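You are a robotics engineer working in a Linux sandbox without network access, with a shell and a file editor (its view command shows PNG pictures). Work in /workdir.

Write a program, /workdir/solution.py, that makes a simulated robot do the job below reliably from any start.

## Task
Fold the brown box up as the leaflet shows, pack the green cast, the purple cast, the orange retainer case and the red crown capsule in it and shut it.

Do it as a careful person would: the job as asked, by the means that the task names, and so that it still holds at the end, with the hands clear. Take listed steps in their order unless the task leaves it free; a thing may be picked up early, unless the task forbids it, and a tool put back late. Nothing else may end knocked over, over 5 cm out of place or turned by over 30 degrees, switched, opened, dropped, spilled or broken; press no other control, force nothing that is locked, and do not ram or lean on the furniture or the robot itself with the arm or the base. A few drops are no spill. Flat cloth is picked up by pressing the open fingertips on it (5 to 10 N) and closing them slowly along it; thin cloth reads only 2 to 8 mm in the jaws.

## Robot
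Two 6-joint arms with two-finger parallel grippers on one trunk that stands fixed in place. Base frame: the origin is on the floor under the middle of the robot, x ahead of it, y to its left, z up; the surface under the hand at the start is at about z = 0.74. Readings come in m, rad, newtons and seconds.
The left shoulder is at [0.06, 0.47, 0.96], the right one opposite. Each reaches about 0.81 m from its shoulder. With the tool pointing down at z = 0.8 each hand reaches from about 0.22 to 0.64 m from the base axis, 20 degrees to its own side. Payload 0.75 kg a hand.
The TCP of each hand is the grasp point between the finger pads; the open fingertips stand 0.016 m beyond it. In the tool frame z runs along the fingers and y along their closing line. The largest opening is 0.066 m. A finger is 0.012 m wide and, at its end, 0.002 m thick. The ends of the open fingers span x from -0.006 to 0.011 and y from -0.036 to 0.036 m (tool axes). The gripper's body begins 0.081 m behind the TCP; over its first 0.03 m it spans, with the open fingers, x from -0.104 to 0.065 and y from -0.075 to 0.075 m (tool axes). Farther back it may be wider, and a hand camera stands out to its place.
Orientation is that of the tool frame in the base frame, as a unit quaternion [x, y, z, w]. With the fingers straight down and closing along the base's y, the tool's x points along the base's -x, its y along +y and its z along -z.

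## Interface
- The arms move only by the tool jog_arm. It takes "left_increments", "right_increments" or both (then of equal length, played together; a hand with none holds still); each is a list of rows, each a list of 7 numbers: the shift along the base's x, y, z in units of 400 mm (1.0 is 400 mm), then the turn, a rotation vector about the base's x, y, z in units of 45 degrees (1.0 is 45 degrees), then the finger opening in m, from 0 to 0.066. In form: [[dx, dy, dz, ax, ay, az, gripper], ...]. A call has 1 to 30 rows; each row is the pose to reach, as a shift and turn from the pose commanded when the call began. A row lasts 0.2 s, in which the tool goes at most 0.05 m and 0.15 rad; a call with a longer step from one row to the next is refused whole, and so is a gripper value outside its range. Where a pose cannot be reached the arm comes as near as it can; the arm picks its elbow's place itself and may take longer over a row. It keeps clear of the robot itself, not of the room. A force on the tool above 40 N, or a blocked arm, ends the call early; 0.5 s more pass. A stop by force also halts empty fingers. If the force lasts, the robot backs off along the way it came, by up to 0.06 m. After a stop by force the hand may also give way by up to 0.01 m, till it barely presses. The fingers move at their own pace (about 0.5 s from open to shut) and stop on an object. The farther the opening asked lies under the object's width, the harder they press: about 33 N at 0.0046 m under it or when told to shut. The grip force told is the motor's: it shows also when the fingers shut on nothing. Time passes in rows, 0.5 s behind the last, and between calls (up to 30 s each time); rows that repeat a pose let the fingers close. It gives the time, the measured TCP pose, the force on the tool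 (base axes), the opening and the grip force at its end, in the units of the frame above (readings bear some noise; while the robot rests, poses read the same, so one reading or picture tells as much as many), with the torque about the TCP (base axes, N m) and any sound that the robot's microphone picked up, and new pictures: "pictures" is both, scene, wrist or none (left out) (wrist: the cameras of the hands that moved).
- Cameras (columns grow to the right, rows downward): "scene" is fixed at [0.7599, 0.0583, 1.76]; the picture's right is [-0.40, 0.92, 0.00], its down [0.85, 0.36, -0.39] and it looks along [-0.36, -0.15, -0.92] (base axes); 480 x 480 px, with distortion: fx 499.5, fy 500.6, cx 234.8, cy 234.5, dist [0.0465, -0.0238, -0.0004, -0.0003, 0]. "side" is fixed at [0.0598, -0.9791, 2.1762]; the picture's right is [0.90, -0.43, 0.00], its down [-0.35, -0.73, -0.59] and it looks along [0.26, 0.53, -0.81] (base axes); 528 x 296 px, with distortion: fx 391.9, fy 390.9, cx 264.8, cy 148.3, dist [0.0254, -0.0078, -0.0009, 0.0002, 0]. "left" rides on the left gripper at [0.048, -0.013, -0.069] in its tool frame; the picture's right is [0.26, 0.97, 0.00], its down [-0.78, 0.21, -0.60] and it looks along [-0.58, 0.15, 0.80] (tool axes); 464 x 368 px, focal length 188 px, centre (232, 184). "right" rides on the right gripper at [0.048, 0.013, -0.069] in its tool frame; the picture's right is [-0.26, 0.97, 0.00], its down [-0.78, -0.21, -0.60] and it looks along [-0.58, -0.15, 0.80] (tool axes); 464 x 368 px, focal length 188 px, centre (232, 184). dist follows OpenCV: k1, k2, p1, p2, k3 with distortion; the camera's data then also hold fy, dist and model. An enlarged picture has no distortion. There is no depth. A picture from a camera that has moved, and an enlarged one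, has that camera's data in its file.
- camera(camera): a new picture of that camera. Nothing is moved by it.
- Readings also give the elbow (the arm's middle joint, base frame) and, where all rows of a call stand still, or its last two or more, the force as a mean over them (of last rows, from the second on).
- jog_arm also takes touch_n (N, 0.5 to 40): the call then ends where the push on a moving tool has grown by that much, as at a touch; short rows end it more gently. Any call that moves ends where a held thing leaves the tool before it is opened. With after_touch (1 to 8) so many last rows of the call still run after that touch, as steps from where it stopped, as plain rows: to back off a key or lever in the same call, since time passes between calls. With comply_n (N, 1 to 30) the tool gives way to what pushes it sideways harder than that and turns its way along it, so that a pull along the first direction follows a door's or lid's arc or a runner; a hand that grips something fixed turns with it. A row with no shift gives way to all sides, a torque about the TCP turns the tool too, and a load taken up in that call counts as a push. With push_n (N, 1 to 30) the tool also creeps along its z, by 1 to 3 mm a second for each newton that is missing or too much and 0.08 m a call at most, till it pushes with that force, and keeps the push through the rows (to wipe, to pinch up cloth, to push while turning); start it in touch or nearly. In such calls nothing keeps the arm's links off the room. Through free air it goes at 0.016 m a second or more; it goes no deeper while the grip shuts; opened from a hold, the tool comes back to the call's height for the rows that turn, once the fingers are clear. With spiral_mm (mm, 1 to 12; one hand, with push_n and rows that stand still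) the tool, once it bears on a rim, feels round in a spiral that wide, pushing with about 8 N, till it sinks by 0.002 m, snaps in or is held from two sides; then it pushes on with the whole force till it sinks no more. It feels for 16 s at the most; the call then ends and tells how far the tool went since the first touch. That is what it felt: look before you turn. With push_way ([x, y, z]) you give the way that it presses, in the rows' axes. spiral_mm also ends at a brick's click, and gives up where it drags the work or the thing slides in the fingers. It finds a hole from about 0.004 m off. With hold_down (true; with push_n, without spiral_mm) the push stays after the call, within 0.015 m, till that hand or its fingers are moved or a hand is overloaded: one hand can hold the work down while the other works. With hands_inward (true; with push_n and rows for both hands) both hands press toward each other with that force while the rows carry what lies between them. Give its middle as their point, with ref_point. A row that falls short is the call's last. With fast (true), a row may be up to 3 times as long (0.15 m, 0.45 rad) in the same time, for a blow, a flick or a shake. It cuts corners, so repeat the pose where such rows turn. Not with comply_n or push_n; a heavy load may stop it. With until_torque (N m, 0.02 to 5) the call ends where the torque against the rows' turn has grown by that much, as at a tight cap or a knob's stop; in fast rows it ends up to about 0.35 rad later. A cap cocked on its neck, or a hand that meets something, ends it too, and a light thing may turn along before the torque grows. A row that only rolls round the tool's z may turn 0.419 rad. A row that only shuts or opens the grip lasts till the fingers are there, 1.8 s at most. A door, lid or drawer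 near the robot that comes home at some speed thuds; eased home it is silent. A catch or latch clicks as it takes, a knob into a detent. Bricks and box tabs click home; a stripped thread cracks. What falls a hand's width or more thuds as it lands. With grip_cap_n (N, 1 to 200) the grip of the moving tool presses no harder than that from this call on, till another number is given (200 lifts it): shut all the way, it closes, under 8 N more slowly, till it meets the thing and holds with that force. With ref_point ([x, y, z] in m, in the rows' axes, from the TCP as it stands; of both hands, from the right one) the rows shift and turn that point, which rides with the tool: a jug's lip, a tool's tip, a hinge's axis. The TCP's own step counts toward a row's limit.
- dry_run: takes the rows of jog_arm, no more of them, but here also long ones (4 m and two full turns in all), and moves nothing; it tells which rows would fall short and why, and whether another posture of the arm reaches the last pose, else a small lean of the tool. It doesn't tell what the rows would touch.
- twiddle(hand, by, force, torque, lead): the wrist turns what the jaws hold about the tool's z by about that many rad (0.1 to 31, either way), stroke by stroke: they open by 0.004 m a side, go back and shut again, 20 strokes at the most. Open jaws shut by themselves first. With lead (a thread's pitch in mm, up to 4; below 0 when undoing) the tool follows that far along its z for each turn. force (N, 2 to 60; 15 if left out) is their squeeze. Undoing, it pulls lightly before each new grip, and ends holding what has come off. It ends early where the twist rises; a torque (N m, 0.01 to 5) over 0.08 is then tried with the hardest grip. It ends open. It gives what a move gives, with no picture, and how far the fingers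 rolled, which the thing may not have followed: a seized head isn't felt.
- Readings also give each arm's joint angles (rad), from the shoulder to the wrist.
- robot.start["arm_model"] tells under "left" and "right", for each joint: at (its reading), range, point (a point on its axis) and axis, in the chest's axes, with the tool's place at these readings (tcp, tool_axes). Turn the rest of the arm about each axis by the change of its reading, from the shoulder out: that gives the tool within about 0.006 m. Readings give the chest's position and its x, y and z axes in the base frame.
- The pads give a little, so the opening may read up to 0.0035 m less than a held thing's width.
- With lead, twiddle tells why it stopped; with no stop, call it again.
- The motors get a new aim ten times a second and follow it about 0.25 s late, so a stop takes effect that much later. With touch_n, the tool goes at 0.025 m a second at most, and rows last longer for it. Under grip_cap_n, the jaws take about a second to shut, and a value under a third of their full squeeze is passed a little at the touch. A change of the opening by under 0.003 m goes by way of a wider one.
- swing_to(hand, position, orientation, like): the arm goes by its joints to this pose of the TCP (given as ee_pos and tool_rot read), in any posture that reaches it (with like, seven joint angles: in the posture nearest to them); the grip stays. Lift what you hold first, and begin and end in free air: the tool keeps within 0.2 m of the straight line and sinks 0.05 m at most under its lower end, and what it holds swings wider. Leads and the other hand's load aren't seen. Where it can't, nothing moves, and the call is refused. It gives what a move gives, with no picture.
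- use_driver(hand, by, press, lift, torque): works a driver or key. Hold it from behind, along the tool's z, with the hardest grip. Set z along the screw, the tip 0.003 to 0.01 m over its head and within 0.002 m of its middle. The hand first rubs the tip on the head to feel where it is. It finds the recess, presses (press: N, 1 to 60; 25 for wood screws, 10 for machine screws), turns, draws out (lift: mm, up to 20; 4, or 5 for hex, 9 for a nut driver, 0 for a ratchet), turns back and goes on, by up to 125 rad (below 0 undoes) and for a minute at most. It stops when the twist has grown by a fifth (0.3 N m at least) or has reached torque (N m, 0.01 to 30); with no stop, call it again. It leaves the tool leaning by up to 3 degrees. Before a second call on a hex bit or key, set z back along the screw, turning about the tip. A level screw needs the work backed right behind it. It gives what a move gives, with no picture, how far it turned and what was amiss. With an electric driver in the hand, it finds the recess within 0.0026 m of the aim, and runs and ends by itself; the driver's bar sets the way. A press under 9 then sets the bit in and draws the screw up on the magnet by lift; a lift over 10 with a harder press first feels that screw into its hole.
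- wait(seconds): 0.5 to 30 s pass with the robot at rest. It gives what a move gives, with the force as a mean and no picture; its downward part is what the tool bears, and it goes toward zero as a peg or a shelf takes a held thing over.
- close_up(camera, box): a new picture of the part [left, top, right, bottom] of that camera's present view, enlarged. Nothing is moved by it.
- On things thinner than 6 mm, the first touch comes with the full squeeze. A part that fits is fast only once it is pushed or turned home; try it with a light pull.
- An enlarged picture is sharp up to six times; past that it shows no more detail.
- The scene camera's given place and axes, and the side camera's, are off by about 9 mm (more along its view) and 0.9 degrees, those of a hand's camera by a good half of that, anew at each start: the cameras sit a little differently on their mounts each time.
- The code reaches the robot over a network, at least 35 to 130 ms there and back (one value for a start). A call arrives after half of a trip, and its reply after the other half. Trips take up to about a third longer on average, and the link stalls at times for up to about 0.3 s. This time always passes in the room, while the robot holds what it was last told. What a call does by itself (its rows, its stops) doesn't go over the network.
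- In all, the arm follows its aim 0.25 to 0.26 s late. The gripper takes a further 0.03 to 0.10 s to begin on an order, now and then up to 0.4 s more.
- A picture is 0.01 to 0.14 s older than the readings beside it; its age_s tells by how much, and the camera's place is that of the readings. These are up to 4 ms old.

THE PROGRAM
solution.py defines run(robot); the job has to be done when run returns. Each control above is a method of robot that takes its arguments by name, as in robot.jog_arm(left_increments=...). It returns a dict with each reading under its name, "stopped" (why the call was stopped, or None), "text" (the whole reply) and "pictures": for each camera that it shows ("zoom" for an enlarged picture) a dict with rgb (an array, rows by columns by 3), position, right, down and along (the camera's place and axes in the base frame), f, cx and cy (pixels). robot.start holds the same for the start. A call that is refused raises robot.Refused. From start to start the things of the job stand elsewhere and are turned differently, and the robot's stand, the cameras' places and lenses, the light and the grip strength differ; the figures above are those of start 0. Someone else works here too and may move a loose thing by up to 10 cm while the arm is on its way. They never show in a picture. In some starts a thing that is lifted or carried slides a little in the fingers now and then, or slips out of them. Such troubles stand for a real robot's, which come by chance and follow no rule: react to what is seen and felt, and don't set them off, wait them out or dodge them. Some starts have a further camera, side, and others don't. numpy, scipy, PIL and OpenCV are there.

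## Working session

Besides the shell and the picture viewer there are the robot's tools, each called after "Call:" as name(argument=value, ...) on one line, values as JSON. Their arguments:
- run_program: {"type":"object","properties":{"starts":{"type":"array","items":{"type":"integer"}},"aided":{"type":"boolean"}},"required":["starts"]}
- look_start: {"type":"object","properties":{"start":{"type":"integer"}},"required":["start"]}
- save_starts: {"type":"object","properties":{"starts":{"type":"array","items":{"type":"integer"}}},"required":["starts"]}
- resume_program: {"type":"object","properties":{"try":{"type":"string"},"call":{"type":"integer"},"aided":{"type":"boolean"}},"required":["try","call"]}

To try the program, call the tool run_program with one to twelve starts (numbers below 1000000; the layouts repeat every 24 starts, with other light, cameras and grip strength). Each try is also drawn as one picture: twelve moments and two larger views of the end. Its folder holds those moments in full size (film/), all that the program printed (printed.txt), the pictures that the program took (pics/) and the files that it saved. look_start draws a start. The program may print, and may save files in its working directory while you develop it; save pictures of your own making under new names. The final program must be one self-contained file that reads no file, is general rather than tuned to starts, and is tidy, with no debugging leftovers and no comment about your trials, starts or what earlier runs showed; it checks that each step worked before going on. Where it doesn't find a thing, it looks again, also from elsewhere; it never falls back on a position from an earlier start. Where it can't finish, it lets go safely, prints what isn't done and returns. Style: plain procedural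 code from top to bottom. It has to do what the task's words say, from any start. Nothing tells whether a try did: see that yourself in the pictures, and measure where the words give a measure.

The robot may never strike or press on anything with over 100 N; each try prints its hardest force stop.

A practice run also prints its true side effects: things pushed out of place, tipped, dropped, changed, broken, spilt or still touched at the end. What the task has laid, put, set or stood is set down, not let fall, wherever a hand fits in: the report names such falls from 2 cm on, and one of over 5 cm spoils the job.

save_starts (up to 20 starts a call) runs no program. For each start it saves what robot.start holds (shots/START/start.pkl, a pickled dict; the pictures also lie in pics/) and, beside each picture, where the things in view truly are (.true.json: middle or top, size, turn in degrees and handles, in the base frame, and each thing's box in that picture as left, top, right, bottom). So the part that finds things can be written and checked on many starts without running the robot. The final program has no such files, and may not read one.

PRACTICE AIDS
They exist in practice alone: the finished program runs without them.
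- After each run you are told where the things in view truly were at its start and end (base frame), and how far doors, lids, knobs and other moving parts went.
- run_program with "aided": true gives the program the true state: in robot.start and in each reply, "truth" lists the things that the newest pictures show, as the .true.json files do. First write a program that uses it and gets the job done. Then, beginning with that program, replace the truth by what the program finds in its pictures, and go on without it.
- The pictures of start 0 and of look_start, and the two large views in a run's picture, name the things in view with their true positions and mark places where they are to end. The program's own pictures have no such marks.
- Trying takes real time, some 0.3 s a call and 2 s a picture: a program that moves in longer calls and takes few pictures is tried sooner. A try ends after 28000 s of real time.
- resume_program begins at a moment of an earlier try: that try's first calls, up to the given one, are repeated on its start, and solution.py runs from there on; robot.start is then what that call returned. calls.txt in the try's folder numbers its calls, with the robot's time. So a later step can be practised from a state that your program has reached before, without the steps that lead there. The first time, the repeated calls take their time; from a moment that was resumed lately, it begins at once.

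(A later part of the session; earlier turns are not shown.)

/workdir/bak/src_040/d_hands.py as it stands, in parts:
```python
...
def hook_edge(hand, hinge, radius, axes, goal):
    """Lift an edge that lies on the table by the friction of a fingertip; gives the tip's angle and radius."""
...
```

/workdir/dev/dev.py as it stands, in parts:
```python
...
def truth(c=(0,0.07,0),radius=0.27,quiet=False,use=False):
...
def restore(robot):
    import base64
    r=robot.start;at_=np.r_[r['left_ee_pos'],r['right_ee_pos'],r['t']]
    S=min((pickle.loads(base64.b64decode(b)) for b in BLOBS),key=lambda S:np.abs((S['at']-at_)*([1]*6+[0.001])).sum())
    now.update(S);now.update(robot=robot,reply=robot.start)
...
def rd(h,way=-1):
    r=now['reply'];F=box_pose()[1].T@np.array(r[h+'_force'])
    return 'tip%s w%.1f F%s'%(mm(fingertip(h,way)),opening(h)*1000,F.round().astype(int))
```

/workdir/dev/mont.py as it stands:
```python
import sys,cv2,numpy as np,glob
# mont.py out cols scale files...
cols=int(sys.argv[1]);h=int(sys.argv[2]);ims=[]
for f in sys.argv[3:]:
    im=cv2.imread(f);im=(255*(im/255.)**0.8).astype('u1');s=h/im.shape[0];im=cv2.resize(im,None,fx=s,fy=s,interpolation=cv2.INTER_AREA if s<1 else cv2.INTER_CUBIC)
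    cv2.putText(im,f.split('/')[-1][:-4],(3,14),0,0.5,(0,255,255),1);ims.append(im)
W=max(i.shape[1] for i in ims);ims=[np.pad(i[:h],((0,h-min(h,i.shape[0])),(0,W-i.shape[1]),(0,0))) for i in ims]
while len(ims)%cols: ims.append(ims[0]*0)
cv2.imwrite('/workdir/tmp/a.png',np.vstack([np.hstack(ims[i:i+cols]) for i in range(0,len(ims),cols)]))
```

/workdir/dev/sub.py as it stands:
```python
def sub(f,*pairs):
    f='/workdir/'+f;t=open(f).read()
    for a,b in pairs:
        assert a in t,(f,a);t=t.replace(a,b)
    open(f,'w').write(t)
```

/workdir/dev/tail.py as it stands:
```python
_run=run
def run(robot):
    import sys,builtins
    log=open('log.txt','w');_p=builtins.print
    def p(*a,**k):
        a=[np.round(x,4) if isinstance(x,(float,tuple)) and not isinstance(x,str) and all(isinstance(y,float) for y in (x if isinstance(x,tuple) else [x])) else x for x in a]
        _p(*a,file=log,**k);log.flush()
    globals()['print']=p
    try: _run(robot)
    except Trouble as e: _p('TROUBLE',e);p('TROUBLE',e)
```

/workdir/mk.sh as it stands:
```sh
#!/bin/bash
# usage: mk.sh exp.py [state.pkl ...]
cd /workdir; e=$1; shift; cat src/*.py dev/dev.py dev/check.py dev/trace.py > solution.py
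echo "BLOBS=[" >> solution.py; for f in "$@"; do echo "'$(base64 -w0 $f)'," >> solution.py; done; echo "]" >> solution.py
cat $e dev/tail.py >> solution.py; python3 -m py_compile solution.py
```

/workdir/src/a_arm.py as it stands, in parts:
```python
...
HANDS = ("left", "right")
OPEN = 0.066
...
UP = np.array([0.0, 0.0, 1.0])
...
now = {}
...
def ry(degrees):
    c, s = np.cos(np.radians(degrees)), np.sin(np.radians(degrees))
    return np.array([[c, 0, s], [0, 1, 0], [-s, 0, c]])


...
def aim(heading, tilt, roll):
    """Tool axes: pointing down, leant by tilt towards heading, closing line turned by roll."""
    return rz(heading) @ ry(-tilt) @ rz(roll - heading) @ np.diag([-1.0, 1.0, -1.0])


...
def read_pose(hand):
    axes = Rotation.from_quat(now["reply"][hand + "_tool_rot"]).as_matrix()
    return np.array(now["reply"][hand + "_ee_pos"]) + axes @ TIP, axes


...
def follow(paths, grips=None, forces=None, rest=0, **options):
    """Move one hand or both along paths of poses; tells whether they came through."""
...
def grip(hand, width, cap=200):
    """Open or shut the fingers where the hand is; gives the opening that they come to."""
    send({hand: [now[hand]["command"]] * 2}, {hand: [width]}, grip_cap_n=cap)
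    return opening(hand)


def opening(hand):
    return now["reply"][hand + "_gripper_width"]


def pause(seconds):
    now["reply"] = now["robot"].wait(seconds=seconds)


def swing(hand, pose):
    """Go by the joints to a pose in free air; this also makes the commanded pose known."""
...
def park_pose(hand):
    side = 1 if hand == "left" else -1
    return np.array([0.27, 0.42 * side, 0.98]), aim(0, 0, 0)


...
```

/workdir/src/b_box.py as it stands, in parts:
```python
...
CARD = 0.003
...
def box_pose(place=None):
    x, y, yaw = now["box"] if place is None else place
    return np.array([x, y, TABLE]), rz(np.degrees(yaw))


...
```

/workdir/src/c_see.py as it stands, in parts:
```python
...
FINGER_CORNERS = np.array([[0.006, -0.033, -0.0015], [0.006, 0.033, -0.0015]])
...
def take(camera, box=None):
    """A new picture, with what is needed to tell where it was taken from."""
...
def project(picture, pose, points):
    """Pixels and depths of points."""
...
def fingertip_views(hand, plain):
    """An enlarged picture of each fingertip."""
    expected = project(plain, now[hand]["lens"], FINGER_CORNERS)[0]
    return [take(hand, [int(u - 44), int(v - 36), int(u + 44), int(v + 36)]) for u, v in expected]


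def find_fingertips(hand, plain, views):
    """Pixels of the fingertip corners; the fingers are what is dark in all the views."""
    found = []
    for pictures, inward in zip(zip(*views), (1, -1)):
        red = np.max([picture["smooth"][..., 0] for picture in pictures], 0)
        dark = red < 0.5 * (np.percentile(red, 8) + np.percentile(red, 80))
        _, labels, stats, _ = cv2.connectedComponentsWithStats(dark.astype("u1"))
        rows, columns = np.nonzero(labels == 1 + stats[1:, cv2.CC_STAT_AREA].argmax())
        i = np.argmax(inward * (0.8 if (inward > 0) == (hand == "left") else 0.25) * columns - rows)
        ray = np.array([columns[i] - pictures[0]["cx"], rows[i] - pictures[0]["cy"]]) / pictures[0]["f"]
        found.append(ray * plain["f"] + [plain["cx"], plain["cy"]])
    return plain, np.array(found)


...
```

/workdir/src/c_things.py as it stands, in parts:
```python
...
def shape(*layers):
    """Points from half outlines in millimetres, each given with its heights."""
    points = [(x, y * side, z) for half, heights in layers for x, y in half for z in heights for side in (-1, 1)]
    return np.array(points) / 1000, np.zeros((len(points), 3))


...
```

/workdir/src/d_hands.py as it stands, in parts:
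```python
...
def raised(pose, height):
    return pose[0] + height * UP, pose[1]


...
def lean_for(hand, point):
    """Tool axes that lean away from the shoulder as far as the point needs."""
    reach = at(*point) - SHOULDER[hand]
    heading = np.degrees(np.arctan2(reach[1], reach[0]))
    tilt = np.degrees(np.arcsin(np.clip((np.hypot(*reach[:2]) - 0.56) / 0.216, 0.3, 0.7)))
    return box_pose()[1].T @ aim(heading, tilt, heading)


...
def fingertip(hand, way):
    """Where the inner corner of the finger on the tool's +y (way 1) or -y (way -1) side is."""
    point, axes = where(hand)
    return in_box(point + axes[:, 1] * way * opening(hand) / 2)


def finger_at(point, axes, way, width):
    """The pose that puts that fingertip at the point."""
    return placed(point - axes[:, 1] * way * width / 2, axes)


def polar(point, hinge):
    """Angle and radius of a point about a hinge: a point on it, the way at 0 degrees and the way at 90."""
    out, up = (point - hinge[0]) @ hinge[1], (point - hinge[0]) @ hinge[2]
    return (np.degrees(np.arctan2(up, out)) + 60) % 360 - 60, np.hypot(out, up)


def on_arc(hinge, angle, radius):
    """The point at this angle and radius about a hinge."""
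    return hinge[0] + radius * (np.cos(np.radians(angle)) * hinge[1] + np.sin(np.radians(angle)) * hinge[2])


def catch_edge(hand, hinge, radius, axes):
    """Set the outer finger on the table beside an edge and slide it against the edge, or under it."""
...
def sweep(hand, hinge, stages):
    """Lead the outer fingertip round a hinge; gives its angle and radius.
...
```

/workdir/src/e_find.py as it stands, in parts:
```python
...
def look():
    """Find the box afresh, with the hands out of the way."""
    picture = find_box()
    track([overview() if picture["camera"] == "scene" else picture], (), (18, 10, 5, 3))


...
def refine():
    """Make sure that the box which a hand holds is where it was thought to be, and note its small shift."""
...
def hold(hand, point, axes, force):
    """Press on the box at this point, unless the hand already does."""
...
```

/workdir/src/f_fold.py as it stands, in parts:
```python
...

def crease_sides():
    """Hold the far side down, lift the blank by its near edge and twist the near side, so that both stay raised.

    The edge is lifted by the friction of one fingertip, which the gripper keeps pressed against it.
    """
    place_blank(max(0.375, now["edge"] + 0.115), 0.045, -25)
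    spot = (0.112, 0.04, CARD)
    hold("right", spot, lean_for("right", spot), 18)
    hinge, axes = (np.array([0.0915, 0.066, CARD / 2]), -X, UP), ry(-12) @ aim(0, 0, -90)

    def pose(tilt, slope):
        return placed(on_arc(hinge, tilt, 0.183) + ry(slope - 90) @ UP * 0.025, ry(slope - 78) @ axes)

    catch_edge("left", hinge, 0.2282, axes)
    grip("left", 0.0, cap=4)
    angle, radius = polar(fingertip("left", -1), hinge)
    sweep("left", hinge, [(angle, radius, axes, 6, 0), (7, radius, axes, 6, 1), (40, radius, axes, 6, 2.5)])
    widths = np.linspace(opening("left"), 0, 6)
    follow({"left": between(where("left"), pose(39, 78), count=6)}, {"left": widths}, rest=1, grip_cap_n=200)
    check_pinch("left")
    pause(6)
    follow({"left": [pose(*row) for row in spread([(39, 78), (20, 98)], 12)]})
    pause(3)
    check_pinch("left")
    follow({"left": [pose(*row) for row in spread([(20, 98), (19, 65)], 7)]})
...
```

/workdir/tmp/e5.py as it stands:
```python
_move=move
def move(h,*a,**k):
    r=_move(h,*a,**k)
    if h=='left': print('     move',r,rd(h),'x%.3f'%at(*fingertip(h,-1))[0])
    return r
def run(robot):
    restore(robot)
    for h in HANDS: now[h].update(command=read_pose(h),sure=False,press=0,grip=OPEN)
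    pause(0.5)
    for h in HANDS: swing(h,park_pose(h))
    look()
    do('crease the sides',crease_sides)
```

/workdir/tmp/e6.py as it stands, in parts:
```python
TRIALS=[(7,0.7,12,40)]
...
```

Call:
resume_program(try="065_start136", call=104, aided=true)

```text
start 136: the program ran to its end; ended at 237 s after 27 calls; force stops 0; side effects: none; picture: runs/069_start136/film.png
truly, at the start (base frame, m): brown box middle [0.446, 0.021, 0.741], turned 9.0 degrees; green cast middle [0.51, -0.312, 0.758], turned 91.0 degrees; brown box inside top [0.446, 0.023, 0.743], turned 9.0 degrees; purple cast middle [0.408, -0.229, 0.758], turned 91.0 degrees; orange retainer case middle [0.407, -0.315, 0.757], turned 91.0 degrees; red crown capsule middle [0.508, -0.223, 0.755], turned 91.0 degrees; brown box left side middle [0.333, 0.003, 0.741], turned to 0.0 degrees (shut 90.0, open 0.0); brown box left back ear middle [0.317, 0.105, 0.741], turned to 0.0 degrees (shut 90.0, open 0.0); brown box left front ear middle [0.35, -0.102, 0.741], turned to -0.0 degrees (shut 90.0, open 0.0); brown box back wall middle [0.429, 0.124, 0.741], turned to -0.0 degrees (shut 90.0, open 0.0); brown box front wall middle [0.462, -0.082, 0.741], turned to -0.0 degrees (shut 90.0, open 0.0); dispatch tray middle [0.458, -0.27, 0.746], turned 91.0 degrees; brown box wall top middle [0.466, -0.107, 0.741], turned to -0.0 degrees (shut 90.0, open 0.0); brown box left lid wing middle [0.31, 0.208, 0.741], turned to 0.0 degrees (shut 90.0, open 0.0); brown box inner wall middle [0.471, -0.132, 0.741], turned to 0.0 degrees (shut 90.0, open 0.0); teal t-shirt middle [0.486, -0.55, 0.785], its own corners (two of the hem, then the upper outer ends) [[0.53, -0.414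, 0.746], [0.505, -0.55, 0.745], [0.409, -0.464, 0.747], [0.565, -0.48, 0.745]], the middle of its top edge [0.477, -0.689, 0.753], 13% lying open
truly, at the end (base frame, m): brown box middle [0.42, 0.043, 0.741], turned -25.0 degrees; green cast middle [0.51, -0.312, 0.758], turned 91.0 degrees; brown box inside top [0.42, 0.045, 0.743], turned -25.0 degrees; purple cast middle [0.408, -0.229, 0.758], turned 91.0 degrees; orange retainer case middle [0.407, -0.315, 0.757], turned 91.0 degrees; red crown capsule middle [0.508, -0.223, 0.755], turned 91.0 degrees; teal t-shirt middle [0.486, -0.55, 0.785], its own corners (two of the hem, then the upper outer ends) [[0.53, -0.414, 0.746], [0.505, -0.55, 0.745], [0.409, -0.464, 0.747], [0.565, -0.48, 0.745]], the middle of its top edge [0.477, -0.689, 0.753], 13% lying open; brown box left lid wing middle [0.411, 0.274, 0.742], turned to 0.4 degrees (shut 90.0, open 0.0); dispatch tray middle [0.458, -0.27, 0.746], turned 91.0 degrees; brown box left back ear middle [0.359, 0.185, 0.742], turned to 0.0 degrees (shut 90.0, open 0.0); folded teal t-shirt middle [0.552, 0.503, 0.769], turned -89.0 degrees; folded teal t-shirt middle [0.557, 0.507, 0.749], turned -91.0 degrees; brown box lid flap middle [0.543, 0.314, 0.742], turned to -0.4 degrees (shut 90.0, open 0.0); brown box lid middle [0.504, 0.228, 0.742], turned to -0.3 degrees (shut 90.0, open 0.0); brown box inner wall middle [0.355, -0.098, 0.742], turned to -0.0 degrees (shut 90.0, open 0.0); brown box left side middle [0.316, 0.091, 0.742], turned to 0.4 degrees (shut 90.0, open 0.0)
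truly, parts that move: brown box left side turns from 90 (shut) to 0 (open) degrees: 0 at the start, -0.1 to 0.5 on the way, 0.4 at the end; brown box left back ear turns from 90 (shut) to 0 (open) degrees: 0 at the start, 0 to 0.1 on the way, 0 at the end; brown box left front ear turns from 90 (shut) to 0 (open) degrees: -0 at the start, -0 to -0 on the way, -0 at the end; brown box back wall turns from 90 (shut) to 0 (open) degrees: -0 at the start, -0 to 1.5 on the way, 0.3 at the end; brown box front wall turns from 90 (shut) to 0 (open) degrees: -0 at the start, -0 to 0.2 on the way, 0.2 at the end; brown box wall top turns from 90 (shut) to 0 (open) degrees: -0 at the start, -0 to 0.7 on the way, 0.7 at the end; brown box left lid wing turns from 90 (shut) to 0 (open) degrees: 0 at the start, 0 to 0.4 on the way, 0.4 at the end; brown box inner wall turns from 90 (shut) to 0 (open) degrees: 0 at the start, 0 to 0 on the way, -0 at the end
```

```bash
cd /workdir && cat $(ls -d runs/*_start136 | tail -1)/log.txt | cut -c1-250
```

```text
   look  (424.7 43.2 -436.5) d(-4 4 1.0)
   refine   d(-4 3 0.1)
   catch_edge left (-28.0 226.6) w66.0 
   grip left 65.6  
TRIAL 7 0.7 12 5/5 r226 w64 g5.6 | 13/-0 r212 w54 g0.0
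   grip left 64.2  
   residual -0.0
   look  (423.4 40.1 -437.8) d(-3 3 0.1)
```

```bash
cd /workdir && cat > tmp/e7_body.py <<'E'
def fs():
    A=truth(c=(0.05,0,0),radius=0.25,quiet=True);return A.get('far side',-1)
HINGE=(np.array([0.0915,0.066,CARD/2]),-X,UP)
def arc(a0,a1,r,ax,step,inward=6):
    A=np.linspace(a0,a1,int(abs(np.radians(a1-a0))*r/step)+2)[1:]
    path=[finger_at(on_arc(HINGE,a,r),ax(a),-1,opening('left')) for a in A]
    F=[box_pose()[1]@(on_arc(HINGE,a+90,min(2.5,a/8))-on_arc(HINGE,a,inward)) for a in A]
    follow({'left':path},forces={'left':np.array(F)})
def trial(cap,share,step,sy,top=14):
    spot=(0.112,sy,CARD)
    hold("right",spot,lean_for("right",spot),18)
    ax=lambda a: ry(-12+share*a)@aim(0,0,-90)
    catch_edge("left",HINGE,0.2282,ax(0))
    grip("left",0.0,cap=cap)
    a,r=polar(fingertip("left",-1),HINGE);w0=opening('left');z=fingertip('left',-1)[2]
    arc(a,top,r,ax,step)
    a,r2=polar(fingertip("left",-1),HINGE);f=fs()
    print('TRIAL',cap,share,step,sy,'z%.1f r%.1f w%.1f -> %.0f/%.0f r%.1f w%.1f g%.1f'%(z*1e3,r*1e3,w0*1e3,a,f,r2*1000,opening('left')*1000,now['reply']['left_grip_force']),'OK' if a-f<5 else 'SLIP')
    if a-f<5: arc(a,2,r2,ax,0.008)
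    grip('left',min(OPEN,opening('left')+0.01))
    move('left',[finger_at(on_arc(HINGE,6,0.238),ax(0),-1,OPEN)],0.01,width=OPEN)
    f=fs();refine()
    return f
def run(robot):
    restore(robot)
    for h in HANDS: now[h].update(command=read_pose(h),sure=False,press=0,grip=OPEN)
    pause(0.5)
    for h in HANDS: swing(h,park_pose(h))
    look()
    for t in TRIALS:
        if trial(*t)>0.6: print('RESIDUAL');break
E
(echo "TRIALS=[(c,s,v,0.04) for _ in range(3) for c,s,v in [(4,0,.008),(9,0,.008),(4,0,.003),(9,0,.003),(9,0.7,.003),(14,0,.008)]]"; cat tmp/e7_body.py) > tmp/e7.py; ./mk.sh tmp/e7.py runs/065_start136/state_104.pkl
```

```text
(no output)
```

Call:
resume_program(try="065_start136", call=104, aided=true)

```text
start 136: the program ran to its end; ended at 546 s after 214 calls; force stops 0; side effects: post box right side is still touched; picture: runs/070_start136/film.png
truly, at the start (base frame, m): brown box middle [0.446, 0.021, 0.741], turned 9.0 degrees; green cast middle [0.51, -0.312, 0.758], turned 91.0 degrees; brown box inside top [0.446, 0.023, 0.743], turned 9.0 degrees; purple cast middle [0.408, -0.229, 0.758], turned 91.0 degrees; orange retainer case middle [0.407, -0.315, 0.757], turned 91.0 degrees; red crown capsule middle [0.508, -0.223, 0.755], turned 91.0 degrees; brown box left side middle [0.333, 0.003, 0.741], turned to 0.0 degrees (shut 90.0, open 0.0); brown box left back ear middle [0.317, 0.105, 0.741], turned to 0.0 degrees (shut 90.0, open 0.0); brown box left front ear middle [0.35, -0.102, 0.741], turned to -0.0 degrees (shut 90.0, open 0.0); brown box back wall middle [0.429, 0.124, 0.741], turned to -0.0 degrees (shut 90.0, open 0.0); brown box front wall middle [0.462, -0.082, 0.741], turned to -0.0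 degrees (shut 90.0, open 0.0); dispatch tray middle [0.458, -0.27, 0.746], turned 91.0 degrees; brown box wall top middle [0.466, -0.107, 0.741], turned to -0.0 degrees (shut 90.0, open 0.0); brown box left lid wing middle [0.31, 0.208, 0.741], turned to 0.0 degrees (shut 90.0, open 0.0); brown box inner wall middle [0.471, -0.132, 0.741], turned to 0.0 degrees (shut 90.0, open 0.0); teal t-shirt middle [0.486, -0.55, 0.785], its own corners (two of the hem, then the upper outer ends) [[0.53, -0.414, 0.746], [0.505, -0.55, 0.745], [0.409, -0.464, 0.747], [0.565, -0.48, 0.745]], the middle of its top edge [0.477, -0.689, 0.753], 13% lying open
truly, at the end (base frame, m): brown box middle [0.441, 0.019, 0.741], turned -23.0 degrees; green cast middle [0.51, -0.312, 0.758], turned 91.0 degrees; brown box inside top [0.441, 0.02, 0.743], turned -23.0 degrees; purple cast middle [0.408, -0.229, 0.758], turned 91.0 degrees; orange retainer case middle [0.407, -0.315, 0.757], turned 91.0 degrees; red crown capsule middle [0.508, -0.223, 0.755], turned 91.0 degrees; brown box right side middle [0.546, -0.026, 0.741], turned to -0.0 degrees (shut 90.0, open 0.0); brown box left back ear middle [0.377, 0.159, 0.742], turned to 0.0 degrees (shut 90.0, open 0.0); brown box right back ear middle [0.586, 0.069, 0.742], turned to 1.4 degrees (shut 90.0, open 0.0); brown box left side middle [0.336, 0.064, 0.742], turned to 0.2 degrees (shut 90.0, open 0.0); brown box back wall middle [0.482, 0.115, 0.741], turned to 0.1 degrees (shut 90.0, open 0.0); brown box right front ear middle [0.503, -0.124, 0.742], turned to 0.4 degrees (shut 90.0, open 0.0); brown box left lid wing middle [0.427, 0.249, 0.742], turned to 0.3 degrees (shut 90.0, open 0.0); brown box right lid wing middle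 [0.618, 0.167, 0.742], turned to 1.1 degrees (shut 90.0, open 0.0); brown box front wall middle [0.399, -0.077, 0.742], turned to 0.3 degrees (shut 90.0, open 0.0); brown box left front ear middle [0.294, -0.034, 0.742], turned to -0.2 degrees (shut 90.0, open 0.0)
truly, parts that move: brown box left side turns from 90 (shut) to 0 (open) degrees: 0 at the start, -0.2 to 6.9 on the way, 0.2 at the end; brown box left back ear turns from 90 (shut) to 0 (open) degrees: 0 at the start, 0 to 0.2 on the way, 0 at the end; brown box left front ear turns from 90 (shut) to 0 (open) degrees: -0 at the start, -0.8 to -0 on the way, -0.2 at the end; brown box back wall turns from 90 (shut) to 0 (open) degrees: -0 at the start, -0 to 3.8 on the way, 0.1 at the end; brown box front wall turns from 90 (shut) to 0 (open) degrees: -0 at the start, -0 to 0.9 on the way, 0.3 at the end; brown box wall top turns from 90 (shut) to 0 (open) degrees: -0 at the start, -0 to 0.7 on the way, 0.7 at the end; brown box left lid wing turns from 90 (shut) to 0 (open) degrees: 0 at the start, 0 to 0.4 on the way, 0.3 at the end; brown box inner wall turns from 90 (shut) to 0 (open) degrees: 0 at the start, 0 to 0 on the way, -0 at the end
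```

```bash
cd /workdir && grep -v "grip left\|catch_edge" $(ls -d runs/*_start136 | tail -1)/log.txt | cut -c1-250
```

```text
   look  (424.7 43.2 -436.5) d(-4 4 1.0)
   refine   d(-4 3 0.1)
TRIAL 4 0 0.008 0.04 z1.5 r226.0 w66.0 -> 14/12 r225.8 w66.0 g4.8 OK
   refine   d(-4 3 0.8)
TRIAL 9 0 0.008 0.04 z1.6 r226.2 w64.4 -> 14/13 r225.9 w58.8 g7.0 OK
   refine   d(-4 3 0.8)
TRIAL 4 0 0.003 0.04 z1.5 r225.7 w66.0 -> 14/13 r225.7 w65.8 g5.4 OK
   refine   d(-4 4 0.7)
TRIAL 9 0 0.003 0.04 z1.3 r225.8 w64.2 -> 14/12 r225.6 w55.4 g7.6 OK
   refine   d(-4 4 0.3)
TRIAL 9 0.7 0.003 0.04 z1.6 r226.4 w63.6 -> 16/-0 r211.6 w46.0 g0.0 SLIP
   refine   d(-4 3 0.1)
TRIAL 14 0 0.008 0.04 z1.5 r218.2 w39.6 -> 20/-0 r193.4 w0.0 g17.2 SLIP
   refine   d(-4 4 0.7)
TRIAL 4 0 0.008 0.04 z1.6 r226.5 w66.0 -> 18/-0 r209.9 w44.8 g0.1 SLIP
   refine   d(-3 4 0.5)
TRIAL 9 0 0.008 0.04 z1.4 r226.2 w64.4 -> 18/-0 r209.2 w41.4 g0.0 SLIP
   refine   d(-3 3 0.4)
TRIAL 4 0 0.003 0.04 z1.6 r226.3 w66.0 -> 19/-0 r206.0 w35.6 g0.0 SLIP
   refine   d(-3 3 0.3)
TRIAL 9 0 0.003 0.04 z1.3 r226.3 w65.6 -> 19/-0 r206.8 w38.6 g0.1 SLIP
   refine   d(-3 4 0.2)
TRIAL 9 0.7 0.003 0.04 z1.3 r226.5 w66.0 -> 17/-0 r203.9 w34.8 g0.0 SLIP
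   refine   d(-4 4 0.1)
TRIAL 14 0 0.008 0.04 z1.4 r214.9 w28.6 -> 19/-0 r196.7 w0.0 g0.9 SLIP
   refine   d(-4 4 0.7)
TRIAL 4 0 0.008 0.04 z1.6 r226.5 w66.0 -> 17/-0 r213.1 w52.0 g0.1 SLIP
   refine   d(-4 3 0.6)
TRIAL 9 0 0.008 0.04 z1.4 r226.7 w65.0 -> 17/-0 r216.9 w54.2 g0.0 SLIP
   refine   d(-3 3 0.5)
TRIAL 4 0 0.003 0.04 z1.5 r226.7 w66.0 -> 14/13 r226.7 w66.0 g4.2 OK
   refine   d(-4 4 0.4)
TRIAL 9 0 0.003 0.04 z1.5 r226.6 w64.6 -> 18/-0 r208.3 w39.2 g0.0 SLIP
   refine   d(-4 4 0.2)
TRIAL 9 0.7 0.003 0.04 z1.5 r226.6 w66.0 -> 17/-0 r204.1 w34.2 g0.1 SLIP
   refine   d(-4 4 0.9)
TRIAL 14 0 0.008 0.04 z1.6 r222.4 w42.6 -> 20/-0 r199.4 w4.8 g0.0 SLIP
   refine   d(-3 4 0.8)
```

```bash
cd /workdir && cat > tmp/e8.py <<'E'
def fs():
    A=truth(c=(0.05,0,0),radius=0.25,quiet=True);return A.get('far side',-1),A.get('near side',-1)
HINGE=(np.array([0.0915,0.066,CARD/2]),-X,UP)
def arc(a0,a1,r,ax,step,inward=6):
    A=np.linspace(a0,a1,int(abs(np.radians(a1-a0))*r/step)+2)[1:]
    path=[finger_at(on_arc(HINGE,a,r),ax(a),-1,opening('left')) for a in A]
    F=[box_pose()[1]@(on_arc(HINGE,a+90,min(2.5,a/8))-on_arc(HINGE,a,inward)) for a in A]
    follow({'left':path},forces={'left':np.array(F)})
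N=[0]
def snap(tag):
    p=take('left');u,v=project(p,now['left']['lens'],FINGER_CORNERS)[0][0]
    z=take('left',[int(u-34),int(v-30),int(u+42),int(v+30)])
    cv2.imwrite('s%02d.png'%N[0],z['rgb'][...,::-1]);N[0]+=1
    a,r=polar(fingertip("left",-1),HINGE)
    print(N[0]-1,tag,'a%.2f r%.1f'%(a,r*1e3),rd('left'),'g%.1f'%now['reply']['left_grip_force'],'true %.1f %.1f'%fs(),'R',rd('right'))
    return a,r
def trial(cap):
    spot=(0.112,0.04,CARD)
    hold("right",spot,lean_for("right",spot),18)
    ax=lambda a: ry(-12)@aim(0,0,-90)
    catch_edge("left",HINGE,0.2282,ax(0));snap('catch')
    grip("left",0.0,cap=cap);a,r=snap('grip')
    for b in (2,5,8,11,14):
        arc(a,b,r,ax,0.008);a,r2=snap('lift')
    arc(a,2,r2,ax,0.008)
    grip('left',min(OPEN,opening('left')+0.01))
    move('left',[finger_at(on_arc(HINGE,6,0.238),ax(0),-1,OPEN)],0.01,width=OPEN)
    refine()
def run(robot):
    restore(robot)
    for h in HANDS: now[h].update(command=read_pose(h),sure=False,press=0,grip=OPEN)
    pause(0.5)
    for h in HANDS: swing(h,park_pose(h))
    look()
    for t in (4,4,7): trial(t)
E
./mk.sh tmp/e8.py runs/065_start136/state_104.pkl
```

```text
(no output)
```

Call:
resume_program(try="065_start136", call=104, aided=true)

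```text
start 136: the program ran to its end; ended at 281 s after 116 calls; force stops 0; side effects: post box right side is still touched; picture: runs/071_start136/film.png
truly, at the start (base frame, m): brown box middle [0.446, 0.021, 0.741], turned 9.0 degrees; green cast middle [0.51, -0.312, 0.758], turned 91.0 degrees; brown box inside top [0.446, 0.023, 0.743], turned 9.0 degrees; purple cast middle [0.408, -0.229, 0.758], turned 91.0 degrees; orange retainer case middle [0.407, -0.315, 0.757], turned 91.0 degrees; red crown capsule middle [0.508, -0.223, 0.755], turned 91.0 degrees; brown box left side middle [0.333, 0.003, 0.741], turned to 0.0 degrees (shut 90.0, open 0.0); brown box left back ear middle [0.317, 0.105, 0.741], turned to 0.0 degrees (shut 90.0, open 0.0); brown box left front ear middle [0.35, -0.102, 0.741], turned to -0.0 degrees (shut 90.0, open 0.0); brown box back wall middle [0.429, 0.124, 0.741], turned to -0.0 degrees (shut 90.0, open 0.0); brown box front wall middle [0.462, -0.082, 0.741], turned to -0.0 degrees (shut 90.0, open 0.0); dispatch tray middle [0.458, -0.27, 0.746], turned 91.0 degrees; brown box wall top middle [0.466, -0.107, 0.741], turned to -0.0 degrees (shut 90.0, open 0.0); brown box left lid wing middle [0.31, 0.208, 0.741], turned to 0.0 degrees (shut 90.0, open 0.0); brown box inner wall middle [0.471, -0.132, 0.741], turned to 0.0 degrees (shut 90.0, open 0.0); teal t-shirt middle [0.486, -0.55, 0.785], its own corners (two of the hem, then the upper outer ends) [[0.53, -0.414, 0.746], [0.505, -0.55, 0.745], [0.409, -0.464, 0.747], [0.565, -0.48, 0.745]], the middle of its top edge [0.477, -0.689, 0.753], 13% lying open
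truly, at the end (base frame, m): brown box middle [0.422, 0.04, 0.741], turned -24.0 degrees; green cast middle [0.51, -0.312, 0.758], turned 91.0 degrees; brown box inside top [0.422, 0.041, 0.743], turned -24.0 degrees; purple cast middle [0.408, -0.229, 0.758], turned 91.0 degrees; orange retainer case middle [0.407, -0.315, 0.757], turned 91.0 degrees; red crown capsule middle [0.508, -0.223, 0.755], turned 91.0 degrees; brown box right side middle [0.526, -0.007, 0.741], turned to -0.0 degrees (shut 90.0, open 0.0); brown box left back ear middle [0.36, 0.181, 0.742], turned to 0.1 degrees (shut 90.0, open 0.0); brown box right back ear middle [0.568, 0.088, 0.742], turned to 1.6 degrees (shut 90.0, open 0.0); brown box left side middle [0.317, 0.086, 0.742], turned to 1.1 degrees (shut 90.0, open 0.0); brown box back wall middle [0.464, 0.135, 0.742], turned to 0.1 degrees (shut 90.0, open 0.0); brown box right front ear middle [0.482, -0.104, 0.742], turned to 0.1 degrees (shut 90.0, open 0.0); brown box left lid wing middle [0.41, 0.271, 0.742], turned to 0.4 degrees (shut 90.0, open 0.0); brown box right lid wing middle [0.601, 0.186, 0.742], turned to 1.4 degrees (shut 90.0, open 0.0); brown box front wall middle [0.379, -0.056, 0.742], turned to 0.8 degrees (shut 90.0, open 0.0); brown box left front ear middle [0.274, -0.012, 0.742], turned to -0.0 degrees (shut 90.0, open 0.0)
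truly, parts that move: brown box left side turns from 90 (shut) to 0 (open) degrees: 0 at the start, -0.1 to 6.2 on the way, 1.1 at the end; brown box left back ear turns from 90 (shut) to 0 (open) degrees: 0 at the start, 0 to 0.1 on the way, 0.1 at the end; brown box left front ear turns from 90 (shut) to 0 (open) degrees: -0 at the start, -0 to -0 on the way, -0 at the end; brown box back wall turns from 90 (shut) to 0 (open) degrees: -0 at the start, -0 to 3.8 on the way, 0.1 at the end; brown box front wall turns from 90 (shut) to 0 (open) degrees: -0 at the start, -0 to 0.8 on the way, 0.8 at the end; brown box wall top turns from 90 (shut) to 0 (open) degrees: -0 at the start, -0 to 0.7 on the way, 0.7 at the end; brown box left lid wing turns from 90 (shut) to 0 (open) degrees: 0 at the start, 0 to 0.4 on the way, 0.4 at the end; brown box inner wall turns from 90 (shut) to 0 (open) degrees: 0 at the start, 0 to 0 on the way, -0 at the end
```

```bash
cd /workdir && D=$(ls -d runs/*_start136 | tail -1); grep -v "grip left\|catch_edge" $D/log.txt | cut -c1-250; python3 dev/mont.py 7 170 $D/s[0-9]*.png
```

```text
   look  (424.7 43.2 -436.5) d(-4 4 1.0)
   refine   d(-4 3 0.1)
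0 catch a0.03 r226.4 tip[-134.9   67.1    1.6] w66.0 F[-25   5  14] g1.4 true -0.0 -0.1 R tip[112.4  37.1   5.4] w0.0 F[ 4  9 24]
1 grip a0.01 r225.5 tip[-134.    66.7    1.5] w66.0 F[-18   3  12] g5.2 true -0.0 -0.1 R tip[112.9  36.3   5.7] w0.0 F[ 3  9 24]
2 lift a1.70 r225.7 tip[-134.1   67.1    8.2] w65.2 F[-6  1 -7] g3.9 true 1.9 -0.1 R tip[112.8  36.2   5.7] w0.0 F[ 2  6 26]
3 lift a4.70 r225.7 tip[-133.5   66.6   20. ] w65.6 F[-10   4  -7] g4.1 true 4.7 0.3 R tip[113.   36.    5.8] w0.0 F[ 2  6 25]
4 lift a7.58 r225.7 tip[-132.3   65.7   31.3] w65.6 F[-11   2  -6] g4.7 true 6.8 4.1 R tip[113.1  35.9   5.8] w0.0 F[ 4  8 25]
5 lift a10.88 r225.4 tip[-129.8   65.5   44. ] w65.6 F[-12   1  -6] g4.7 true 9.6 6.2 R tip[113.2  35.9   5.8] w0.0 F[ 4  8 23]
6 lift a13.88 r225.3 tip[-127.2   65.2   55.5] w65.6 F[-12   1  -5] g4.7 true 12.5 6.2 R tip[113.2  35.8   5.8] w0.0 F[ 3  8 24]
   refine   d(-4 3 0.9)
7 catch a-0.03 r227.0 tip[-135.5   66.9    1.4] w66.0 F[-22   7  12] g0.3 true -0.0 0.6 R tip[112.   37.8   5.9] w0.0 F[ 4  7 23]
8 grip a-0.06 r225.9 tip[-134.4   66.7    1.3] w66.0 F[-22   5  16] g6.1 true -0.0 0.5 R tip[112.7  37.3   5.7] w0.0 F[ 2  3 24]
9 lift a1.52 r226.2 tip[-134.6   66.2    7.5] w65.8 F[-10   2  -7] g5.8 true 1.7 0.5 R tip[112.7  37.2   5.7] w0.0 F[ 2  1 27]
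10 lift a4.53 r226.0 tip[-133.8   66.4   19.4] w65.4 F[-11   3  -6] g4.7 true 4.7 0.5 R tip[112.8  37.1   5.7] w0.0 F[ 2  1 26]
11 lift a7.49 r225.9 tip[-132.4   66.2   31. ] w65.6 F[-11   2  -7] g5.0 true 7.5 0.8 R tip[112.9  37.    5.8] w0.0 F[ 2  4 25]
12 lift a10.75 r226.1 tip[-130.7   66.1   43.7] w65.6 F[-11   2  -6] g4.7 true 10.5 2.1 R tip[113.   37.    5.8] w0.0 F[ 3  2 25]
13 lift a13.96 r225.9 tip[-127.8   65.8   56. ] w65.6 F[-13   2  -5] g5.3 true 13.5 3.5 R tip[113.   37.    5.8] w0.0 F[ 3  4 25]
   refine   d(-4 3 0.7)
14 catch a0.04 r226.6 tip[-135.1   66.4    1.7] w66.0 F[-22   6  13] g0.2 true -0.0 0.2 R tip[112.1  37.8   5.8] w0.0 F[ 3  6 23]
15 grip a0.04 r226.2 tip[-134.7   66.4    1.7] w65.8 F[-22   6  13] g6.8 true -0.0 0.2 R tip[112.4  37.6   5.7] w0.0 F[ 3  3 24]
16 lift a1.96 r226.3 tip[-134.6   66.7    9.2] w62.0 F[-3 -2 -6] g4.9 true 2.0 0.2 R tip[112.4  37.6   5.7] w0.0 F[ 2  2 25]
17 lift a4.83 r226.5 tip[-134.2   66.    20.6] w60.8 F[-8  3 -7] g5.2 true 4.9 0.2 R tip[112.8  37.7   5.7] w0.0 F[ 3  2 26]
18 lift a7.63 r226.2 tip[-132.7   65.6   31.5] w59.4 F[-11   2  -7] g5.0 true 7.5 1.1 R tip[112.9  37.6   5.7] w0.0 F[ 3  3 26]
19 lift a11.07 r226.3 tip[-130.6   65.4   44.9] w59.2 F[-11   1  -6] g4.5 true 10.6 2.5 R tip[112.9  37.6   5.7] w0.0 F[ 3  3 26]
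20 lift a14.05 r226.1 tip[-127.8   65.5   56.4] w59.2 F[-10   2  -6] g4.6 true 13.3 3.6 R tip[113.   37.6   5.7] w0.0 F[ 3  3 26]
   refine   d(-3 4 0.4)
```

View /workdir/tmp/a.png

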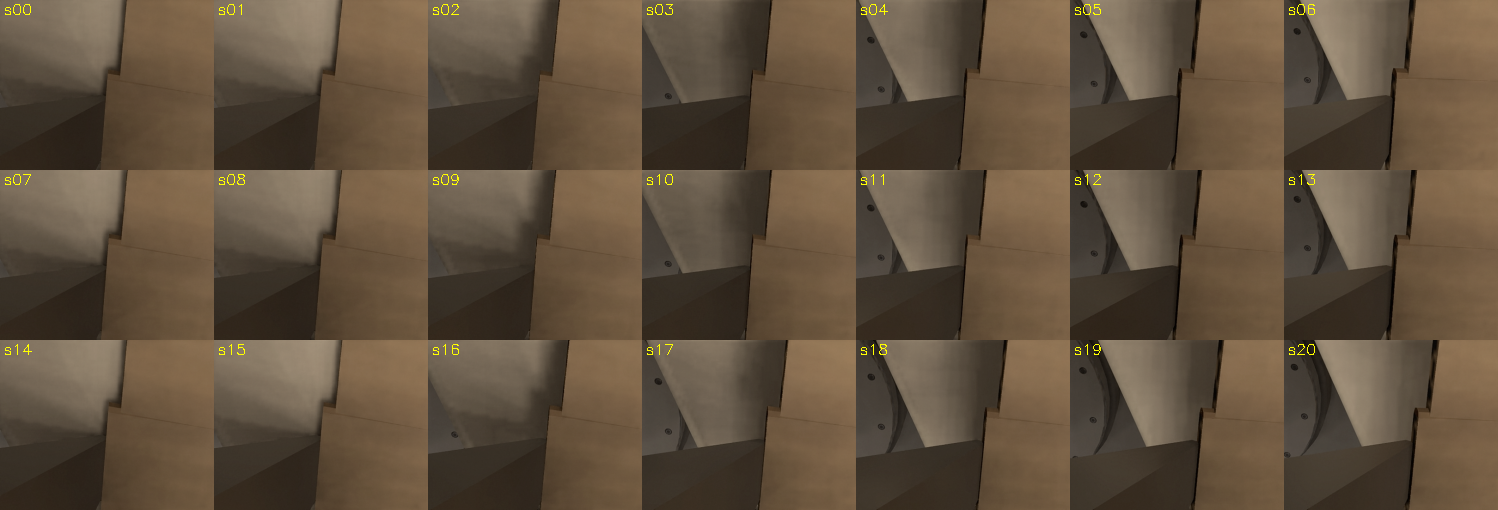

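```bash
cd /workdir && PYTHONPATH=dev python3 - <<'E'
from sub import sub
sub('src/f_fold.py',('''def crease_sides():
    """Hold the far side down, lift the blank by its near edge and twist the near side, so that both stay raised.

    The edge is lifted by the friction of one fingertip, which the gripper keeps pressed against it.
    """
''','''def hook_edge(hinge, axes, cap):
    """Let the gripper keep a fingertip pressed against the near edge, or under it; gives its angle and radius."""
    catch_edge("left", hinge, 0.2282, axes)
    grip("left", 0.0, cap=cap)
    return polar(fingertip("left", -1), hinge)


def loosen_edge(hinge, axes):
    """Lift the near edge by friction, step by step, until the far crease sets and the edge stays off the table."""
    angle, radius = hook_edge(hinge, axes, 7)
    for goal, dwell in ((2, 0), (5, 0), (8, 0), (11, 0), (14, 2), (17, 3), (19.5, 3), (22, 4), (6, 0)):
        angle, reached = sweep("left", hinge, [(a, radius, axes, 6, a / 8) for a in (angle, goal)])
        if reached < radius - 0.006:
            break
        if dwell:
            pause(dwell)
    grip("left", OPEN)


def crease_sides():
    """Hold the far side down, lift the blank by its near edge and twist the near side, so that both stay raised."""
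'''),('''    catch_edge("left", hinge, 0.2282, axes)
    grip("left", 0.0, cap=4)
    angle, radius = polar(fingertip("left", -1), hinge)
    sweep(''','''    loosen_edge(hinge, axes)
    refine()
    angle, radius = hook_edge(hinge, axes, 4)
    sweep('''))
sub('src/c_see.py',('[int(u - 44), int(v - 36), int(u + 44), int(v + 36)]','[int(u - 48), int(v - 34), int(u + 48), int(v + 46)]'),
 ('np.percentile(red, 8) + np.percentile(red, 80)','np.percentile(red, 2) + np.percentile(red, 80)'))
E
cat > tmp/tips.py <<'E'
import glob,json,cv2,numpy as np,os
G={};src=''.join(open(f).read() for f in sorted(glob.glob('src/*.py')));exec(src,G)
H={};exec(''.join(open(f).read() for f in sorted(glob.glob('bak/src_065/*.py'))),H)
def load(f):
    d=json.load(open(f[:-3]+'json'));d['rgb']=cv2.imread(f)[...,::-1].copy();d['smooth']=cv2.GaussianBlur(d['rgb'].astype('f4'),(0,0),0.7);return d
A=[]
for r in sorted(glob.glob('runs/05[67]_*')+glob.glob('runs/065_*')):
    fs=sorted(f for f in glob.glob(r+'/pics/*.png') if '/000_' not in f)
    for h in ('right','left'):
        idx=[i for i,f in enumerate(fs[:-2]) if f.endswith(h+'.png') and 'zoom' in fs[i+1] and 'zoom' in fs[i+2]][:3]
        V=[[load(fs[i+1]),load(fs[i+2])] for i in idx];p=load(fs[idx[0]])
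        a=G['find_fingertips'](h,p,V)[1];b=H['find_fingertips'](h,p,V)[1]
        c=np.array([[ -(z['cx']-z['rgb'].shape[1]/2)/z['f']*p['f']+p['cx'],-(z['cy']-z['rgb'].shape[0]/2)/z['f']*p['f']+p['cy']] for z in V[0]])
        A.append((a-c).ravel())
        if np.abs(a-b).max()>0.3: print(r,h,(a-c).round(1).ravel(),(b-c).round(1).ravel())
A=np.array(A);print(len(A),A.min(0).round(),A.max(0).round(),A.std(0).round(1))
E
python3 tmp/tips.py; python3 dev/resurvey.py runs/065_start139 139; sed -i '/^_move=move/,/^    return r/d' tmp/e5.py; cat tmp/e5.py | head -3; ./mk.sh tmp/e5.py runs/065_start136/state_104.pkl
```

```text
runs/056_start116 left [11.9  0.   8.   0.8] [12.3  0.2  8.   0.8]
runs/057_start126 right [-0.2  6.5 -0.4  5.7] [ 0.   6.5 -0.8  5.9]
runs/065_start139 left [ 2.3 17.8 11.2 19.4] [  2.3  17.8 -45.4 -36. ]
runs/065_start140 right [ 9.  -3.1 -4.3 -1. ] [ 9.  -3.1 -4.7 -0.8]
runs/065_start143 left [7.4 0.8 5.3 0.4] [7.4 0.8 5.7 0.2]
72 [-20. -15. -18. -18.] [19. 18. 22. 19.] [8.1 7.7 8.  7.5]
agree [309, 194, 176, 157, 162, 90, 149, 156, 133, 157, 123, 172, 132, 309]
right tips off nominal [12.7 -5.6 12.4 -5.8] residual [ 2.3 -0.6 -0.4  0.1]
left tips off nominal [ 2.1 16.9 10.2 18.7] residual [ 0.2  0.1 -0.3  0.3]
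box [393.8  32.8 -19.5] edge 0.25680000000000014
   left off [ 0.3 -0.3  0.5 -0.3  0.2 -4.5] mount mm [ 2.8 -3.8 10.6] deg [ 0.3 -0.1 -0.5]
   right off [ 2.1  0.6 -0.9 -4.9 -0.2  1.7] mount mm [-0.7 -6.6 -0.9] deg [-0.3 -0.1 -0.1]
def run(robot):
    restore(robot)
    for h in HANDS: now[h].update(command=read_pose(h),sure=False,press=0,grip=OPEN)
```

Call:
resume_program(try="065_start136", call=104, aided=true)

```text
start 136: the program ran to its end; ended at 293 s after 59 calls; force stops 0; side effects: none; picture: runs/072_start136/film.png
truly, at the start (base frame, m): brown box middle [0.446, 0.021, 0.741], turned 9.0 degrees; green cast middle [0.51, -0.312, 0.758], turned 91.0 degrees; brown box inside top [0.446, 0.023, 0.743], turned 9.0 degrees; purple cast middle [0.408, -0.229, 0.758], turned 91.0 degrees; orange retainer case middle [0.407, -0.315, 0.757], turned 91.0 degrees; red crown capsule middle [0.508, -0.223, 0.755], turned 91.0 degrees; brown box left side middle [0.333, 0.003, 0.741], turned to 0.0 degrees (shut 90.0, open 0.0); brown box left back ear middle [0.317, 0.105, 0.741], turned to 0.0 degrees (shut 90.0, open 0.0); brown box left front ear middle [0.35, -0.102, 0.741], turned to -0.0 degrees (shut 90.0, open 0.0); brown box back wall middle [0.429, 0.124, 0.741], turned to -0.0 degrees (shut 90.0, open 0.0); brown box front wall middle [0.462, -0.082, 0.741], turned to -0.0 degrees (shut 90.0, open 0.0); dispatch tray middle [0.458, -0.27, 0.746], turned 91.0 degrees; brown box wall top middle [0.466, -0.107, 0.741], turned to -0.0 degrees (shut 90.0, open 0.0); brown box left lid wing middle [0.31, 0.208, 0.741], turned to 0.0 degrees (shut 90.0, open 0.0); brown box inner wall middle [0.471, -0.132, 0.741], turned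 to 0.0 degrees (shut 90.0, open 0.0); teal t-shirt middle [0.486, -0.55, 0.785], its own corners (two of the hem, then the upper outer ends) [[0.53, -0.414, 0.746], [0.505, -0.55, 0.745], [0.409, -0.464, 0.747], [0.565, -0.48, 0.745]], the middle of its top edge [0.477, -0.689, 0.753], 13% lying open
truly, at the end (base frame, m): brown box middle [0.42, 0.041, 0.741], turned -24.0 degrees; green cast middle [0.51, -0.312, 0.758], turned 91.0 degrees; brown box inside top [0.421, 0.042, 0.743], turned -24.0 degrees; purple cast middle [0.408, -0.229, 0.758], turned 91.0 degrees; orange retainer case middle [0.407, -0.315, 0.757], turned 91.0 degrees; red crown capsule middle [0.508, -0.223, 0.755], turned 91.0 degrees; teal t-shirt middle [0.486, -0.55, 0.785], its own corners (two of the hem, then the upper outer ends) [[0.53, -0.414, 0.746], [0.505, -0.55, 0.745], [0.409, -0.464, 0.747], [0.565, -0.48, 0.745]], the middle of its top edge [0.477, -0.689, 0.753], 13% lying open; brown box left lid wing middle [0.41, 0.272, 0.742], turned to 0.4 degrees (shut 90.0, open 0.0); dispatch tray middle [0.458, -0.27, 0.746], turned 91.0 degrees; brown box left back ear middle [0.364, 0.18, 0.756], turned to -0.9 degrees (shut 90.0, open 0.0); folded teal t-shirt middle [0.552, 0.503, 0.769], turned -89.0 degrees; folded teal t-shirt middle [0.557, 0.507, 0.749], turned -91.0 degrees; brown box lid flap middle [0.542, 0.312, 0.742], turned to -0.3 degrees (shut 90.0, open 0.0); brown box lid middle [0.504, 0.226, 0.742], turned to 0.1 degrees (shut 90.0, open 0.0); brown box inner wall middle [0.356, -0.101, 0.743], turned to -0.0 degrees (shut 90.0, open 0.0); brown box left side middle [0.321, 0.085, 0.756], turned to 41.0 degrees (shut 90.0, open 0.0)
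truly, parts that move: brown box left side turns from 90 (shut) to 0 (open) degrees: 0 at the start, 0 to 75.8 on the way, 41 at the end; brown box left back ear turns from 90 (shut) to 0 (open) degrees: 0 at the start, -0.9 to 0.1 on the way, -0.9 at the end; brown box left front ear turns from 90 (shut) to 0 (open) degrees: -0 at the start, -0.2 to -0 on the way, -0.2 at the end; brown box back wall turns from 90 (shut) to 0 (open) degrees: -0 at the start, -0 to 13.1 on the way, -0 at the end; brown box front wall turns from 90 (shut) to 0 (open) degrees: -0 at the start, -0 to 2 on the way, 0.7 at the end; brown box wall top turns from 90 (shut) to 0 (open) degrees: -0 at the start, -0 to 0.7 on the way, 0.6 at the end; brown box left lid wing turns from 90 (shut) to 0 (open) degrees: 0 at the start, 0 to 0.4 on the way, 0.4 at the end; brown box inner wall turns from 90 (shut) to 0 (open) degrees: 0 at the start, 0 to 0 on the way, -0 at the end
```

```bash
cd /workdir && D=$(ls -d runs/*_start136 | tail -1); cat $D/log.txt | cut -c1-250
```

```text
   look  (424.7 43.2 -436.5) d(-4 4 1.0)
## crease the sides
   refine   d(-4 3 0.1)
   catch_edge left (50.8 226.5) w66.0 
   grip left 65.6  
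   sweep left (1.65 225.6) w63.6 d(-4 1 1.1) tilt2
   sweep left (5 225.5) w63.2 d(-3 0 1.1) tilt5 fs=5
   sweep left (8 225.5) w62.2 d(-3 0 1.1) tilt7 ns=5 fw=4
   sweep left (11 225.4) w62.0 d(-2 0 1.1) tilt10 fs=10
   sweep left (14 225.4) w62.0 d(-1 -1 1.1) tilt13 fs=13 bw=3
   sweep left (17 225.4) w62.2 d(-0 -2 1.1) tilt16 fs=16
   sweep left (20 225.1) w62.2 d(1 -3 1.1) tilt19 fs=19
   sweep left (27 211.4) w42.4 d(-3 -1 1.1) fs=1 bw=0 ns=1 fw=1
   grip left 66.0  
   refine   d(-3 3 0.8)
   catch_edge left (-54.3 225.5) w66.0 
   grip left 65.2  
   sweep left (42 217.8) w51.2 d(18 -8 0.8) tilt42 fs=42 ns=5 bw=13 fw=5
   check_pinch left  w2.8 d(16 -7 0.8) tilt40 ns=32
   check_pinch left  w2.0 d(2 -0 0.8) tilt20 fs=20 ns=76 bw=4 lid=4
   look  (423.9 37.3 -432.5) d(-4 4 0.8) lid=0 ns=41
  => True d(-4 4 0.8)
MARK 02 t 293.3
```

```bash
cd /workdir && PYTHONPATH=dev python3 - <<'E'
from sub import sub
sub('src/f_fold.py',('(14, 2), (17, 3), (19.5, 3), (22, 4), (6, 0))','(14, 0), (17, 5), (19.5, 10), (6, 0))'))
E
cat > tmp/e9.py <<'E'
_le=loosen_edge
def loosen_edge(*a):
    _le(*a);print('   RESIDUAL',truth(c=(0.05,0,0),radius=0.25,quiet=True).get('far side'))
E
cat tmp/e9.py tmp/e5.py > tmp/e10.py; ./mk.sh tmp/e10.py runs/065_start136/state_104.pkl
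```

```text
(no output)
```

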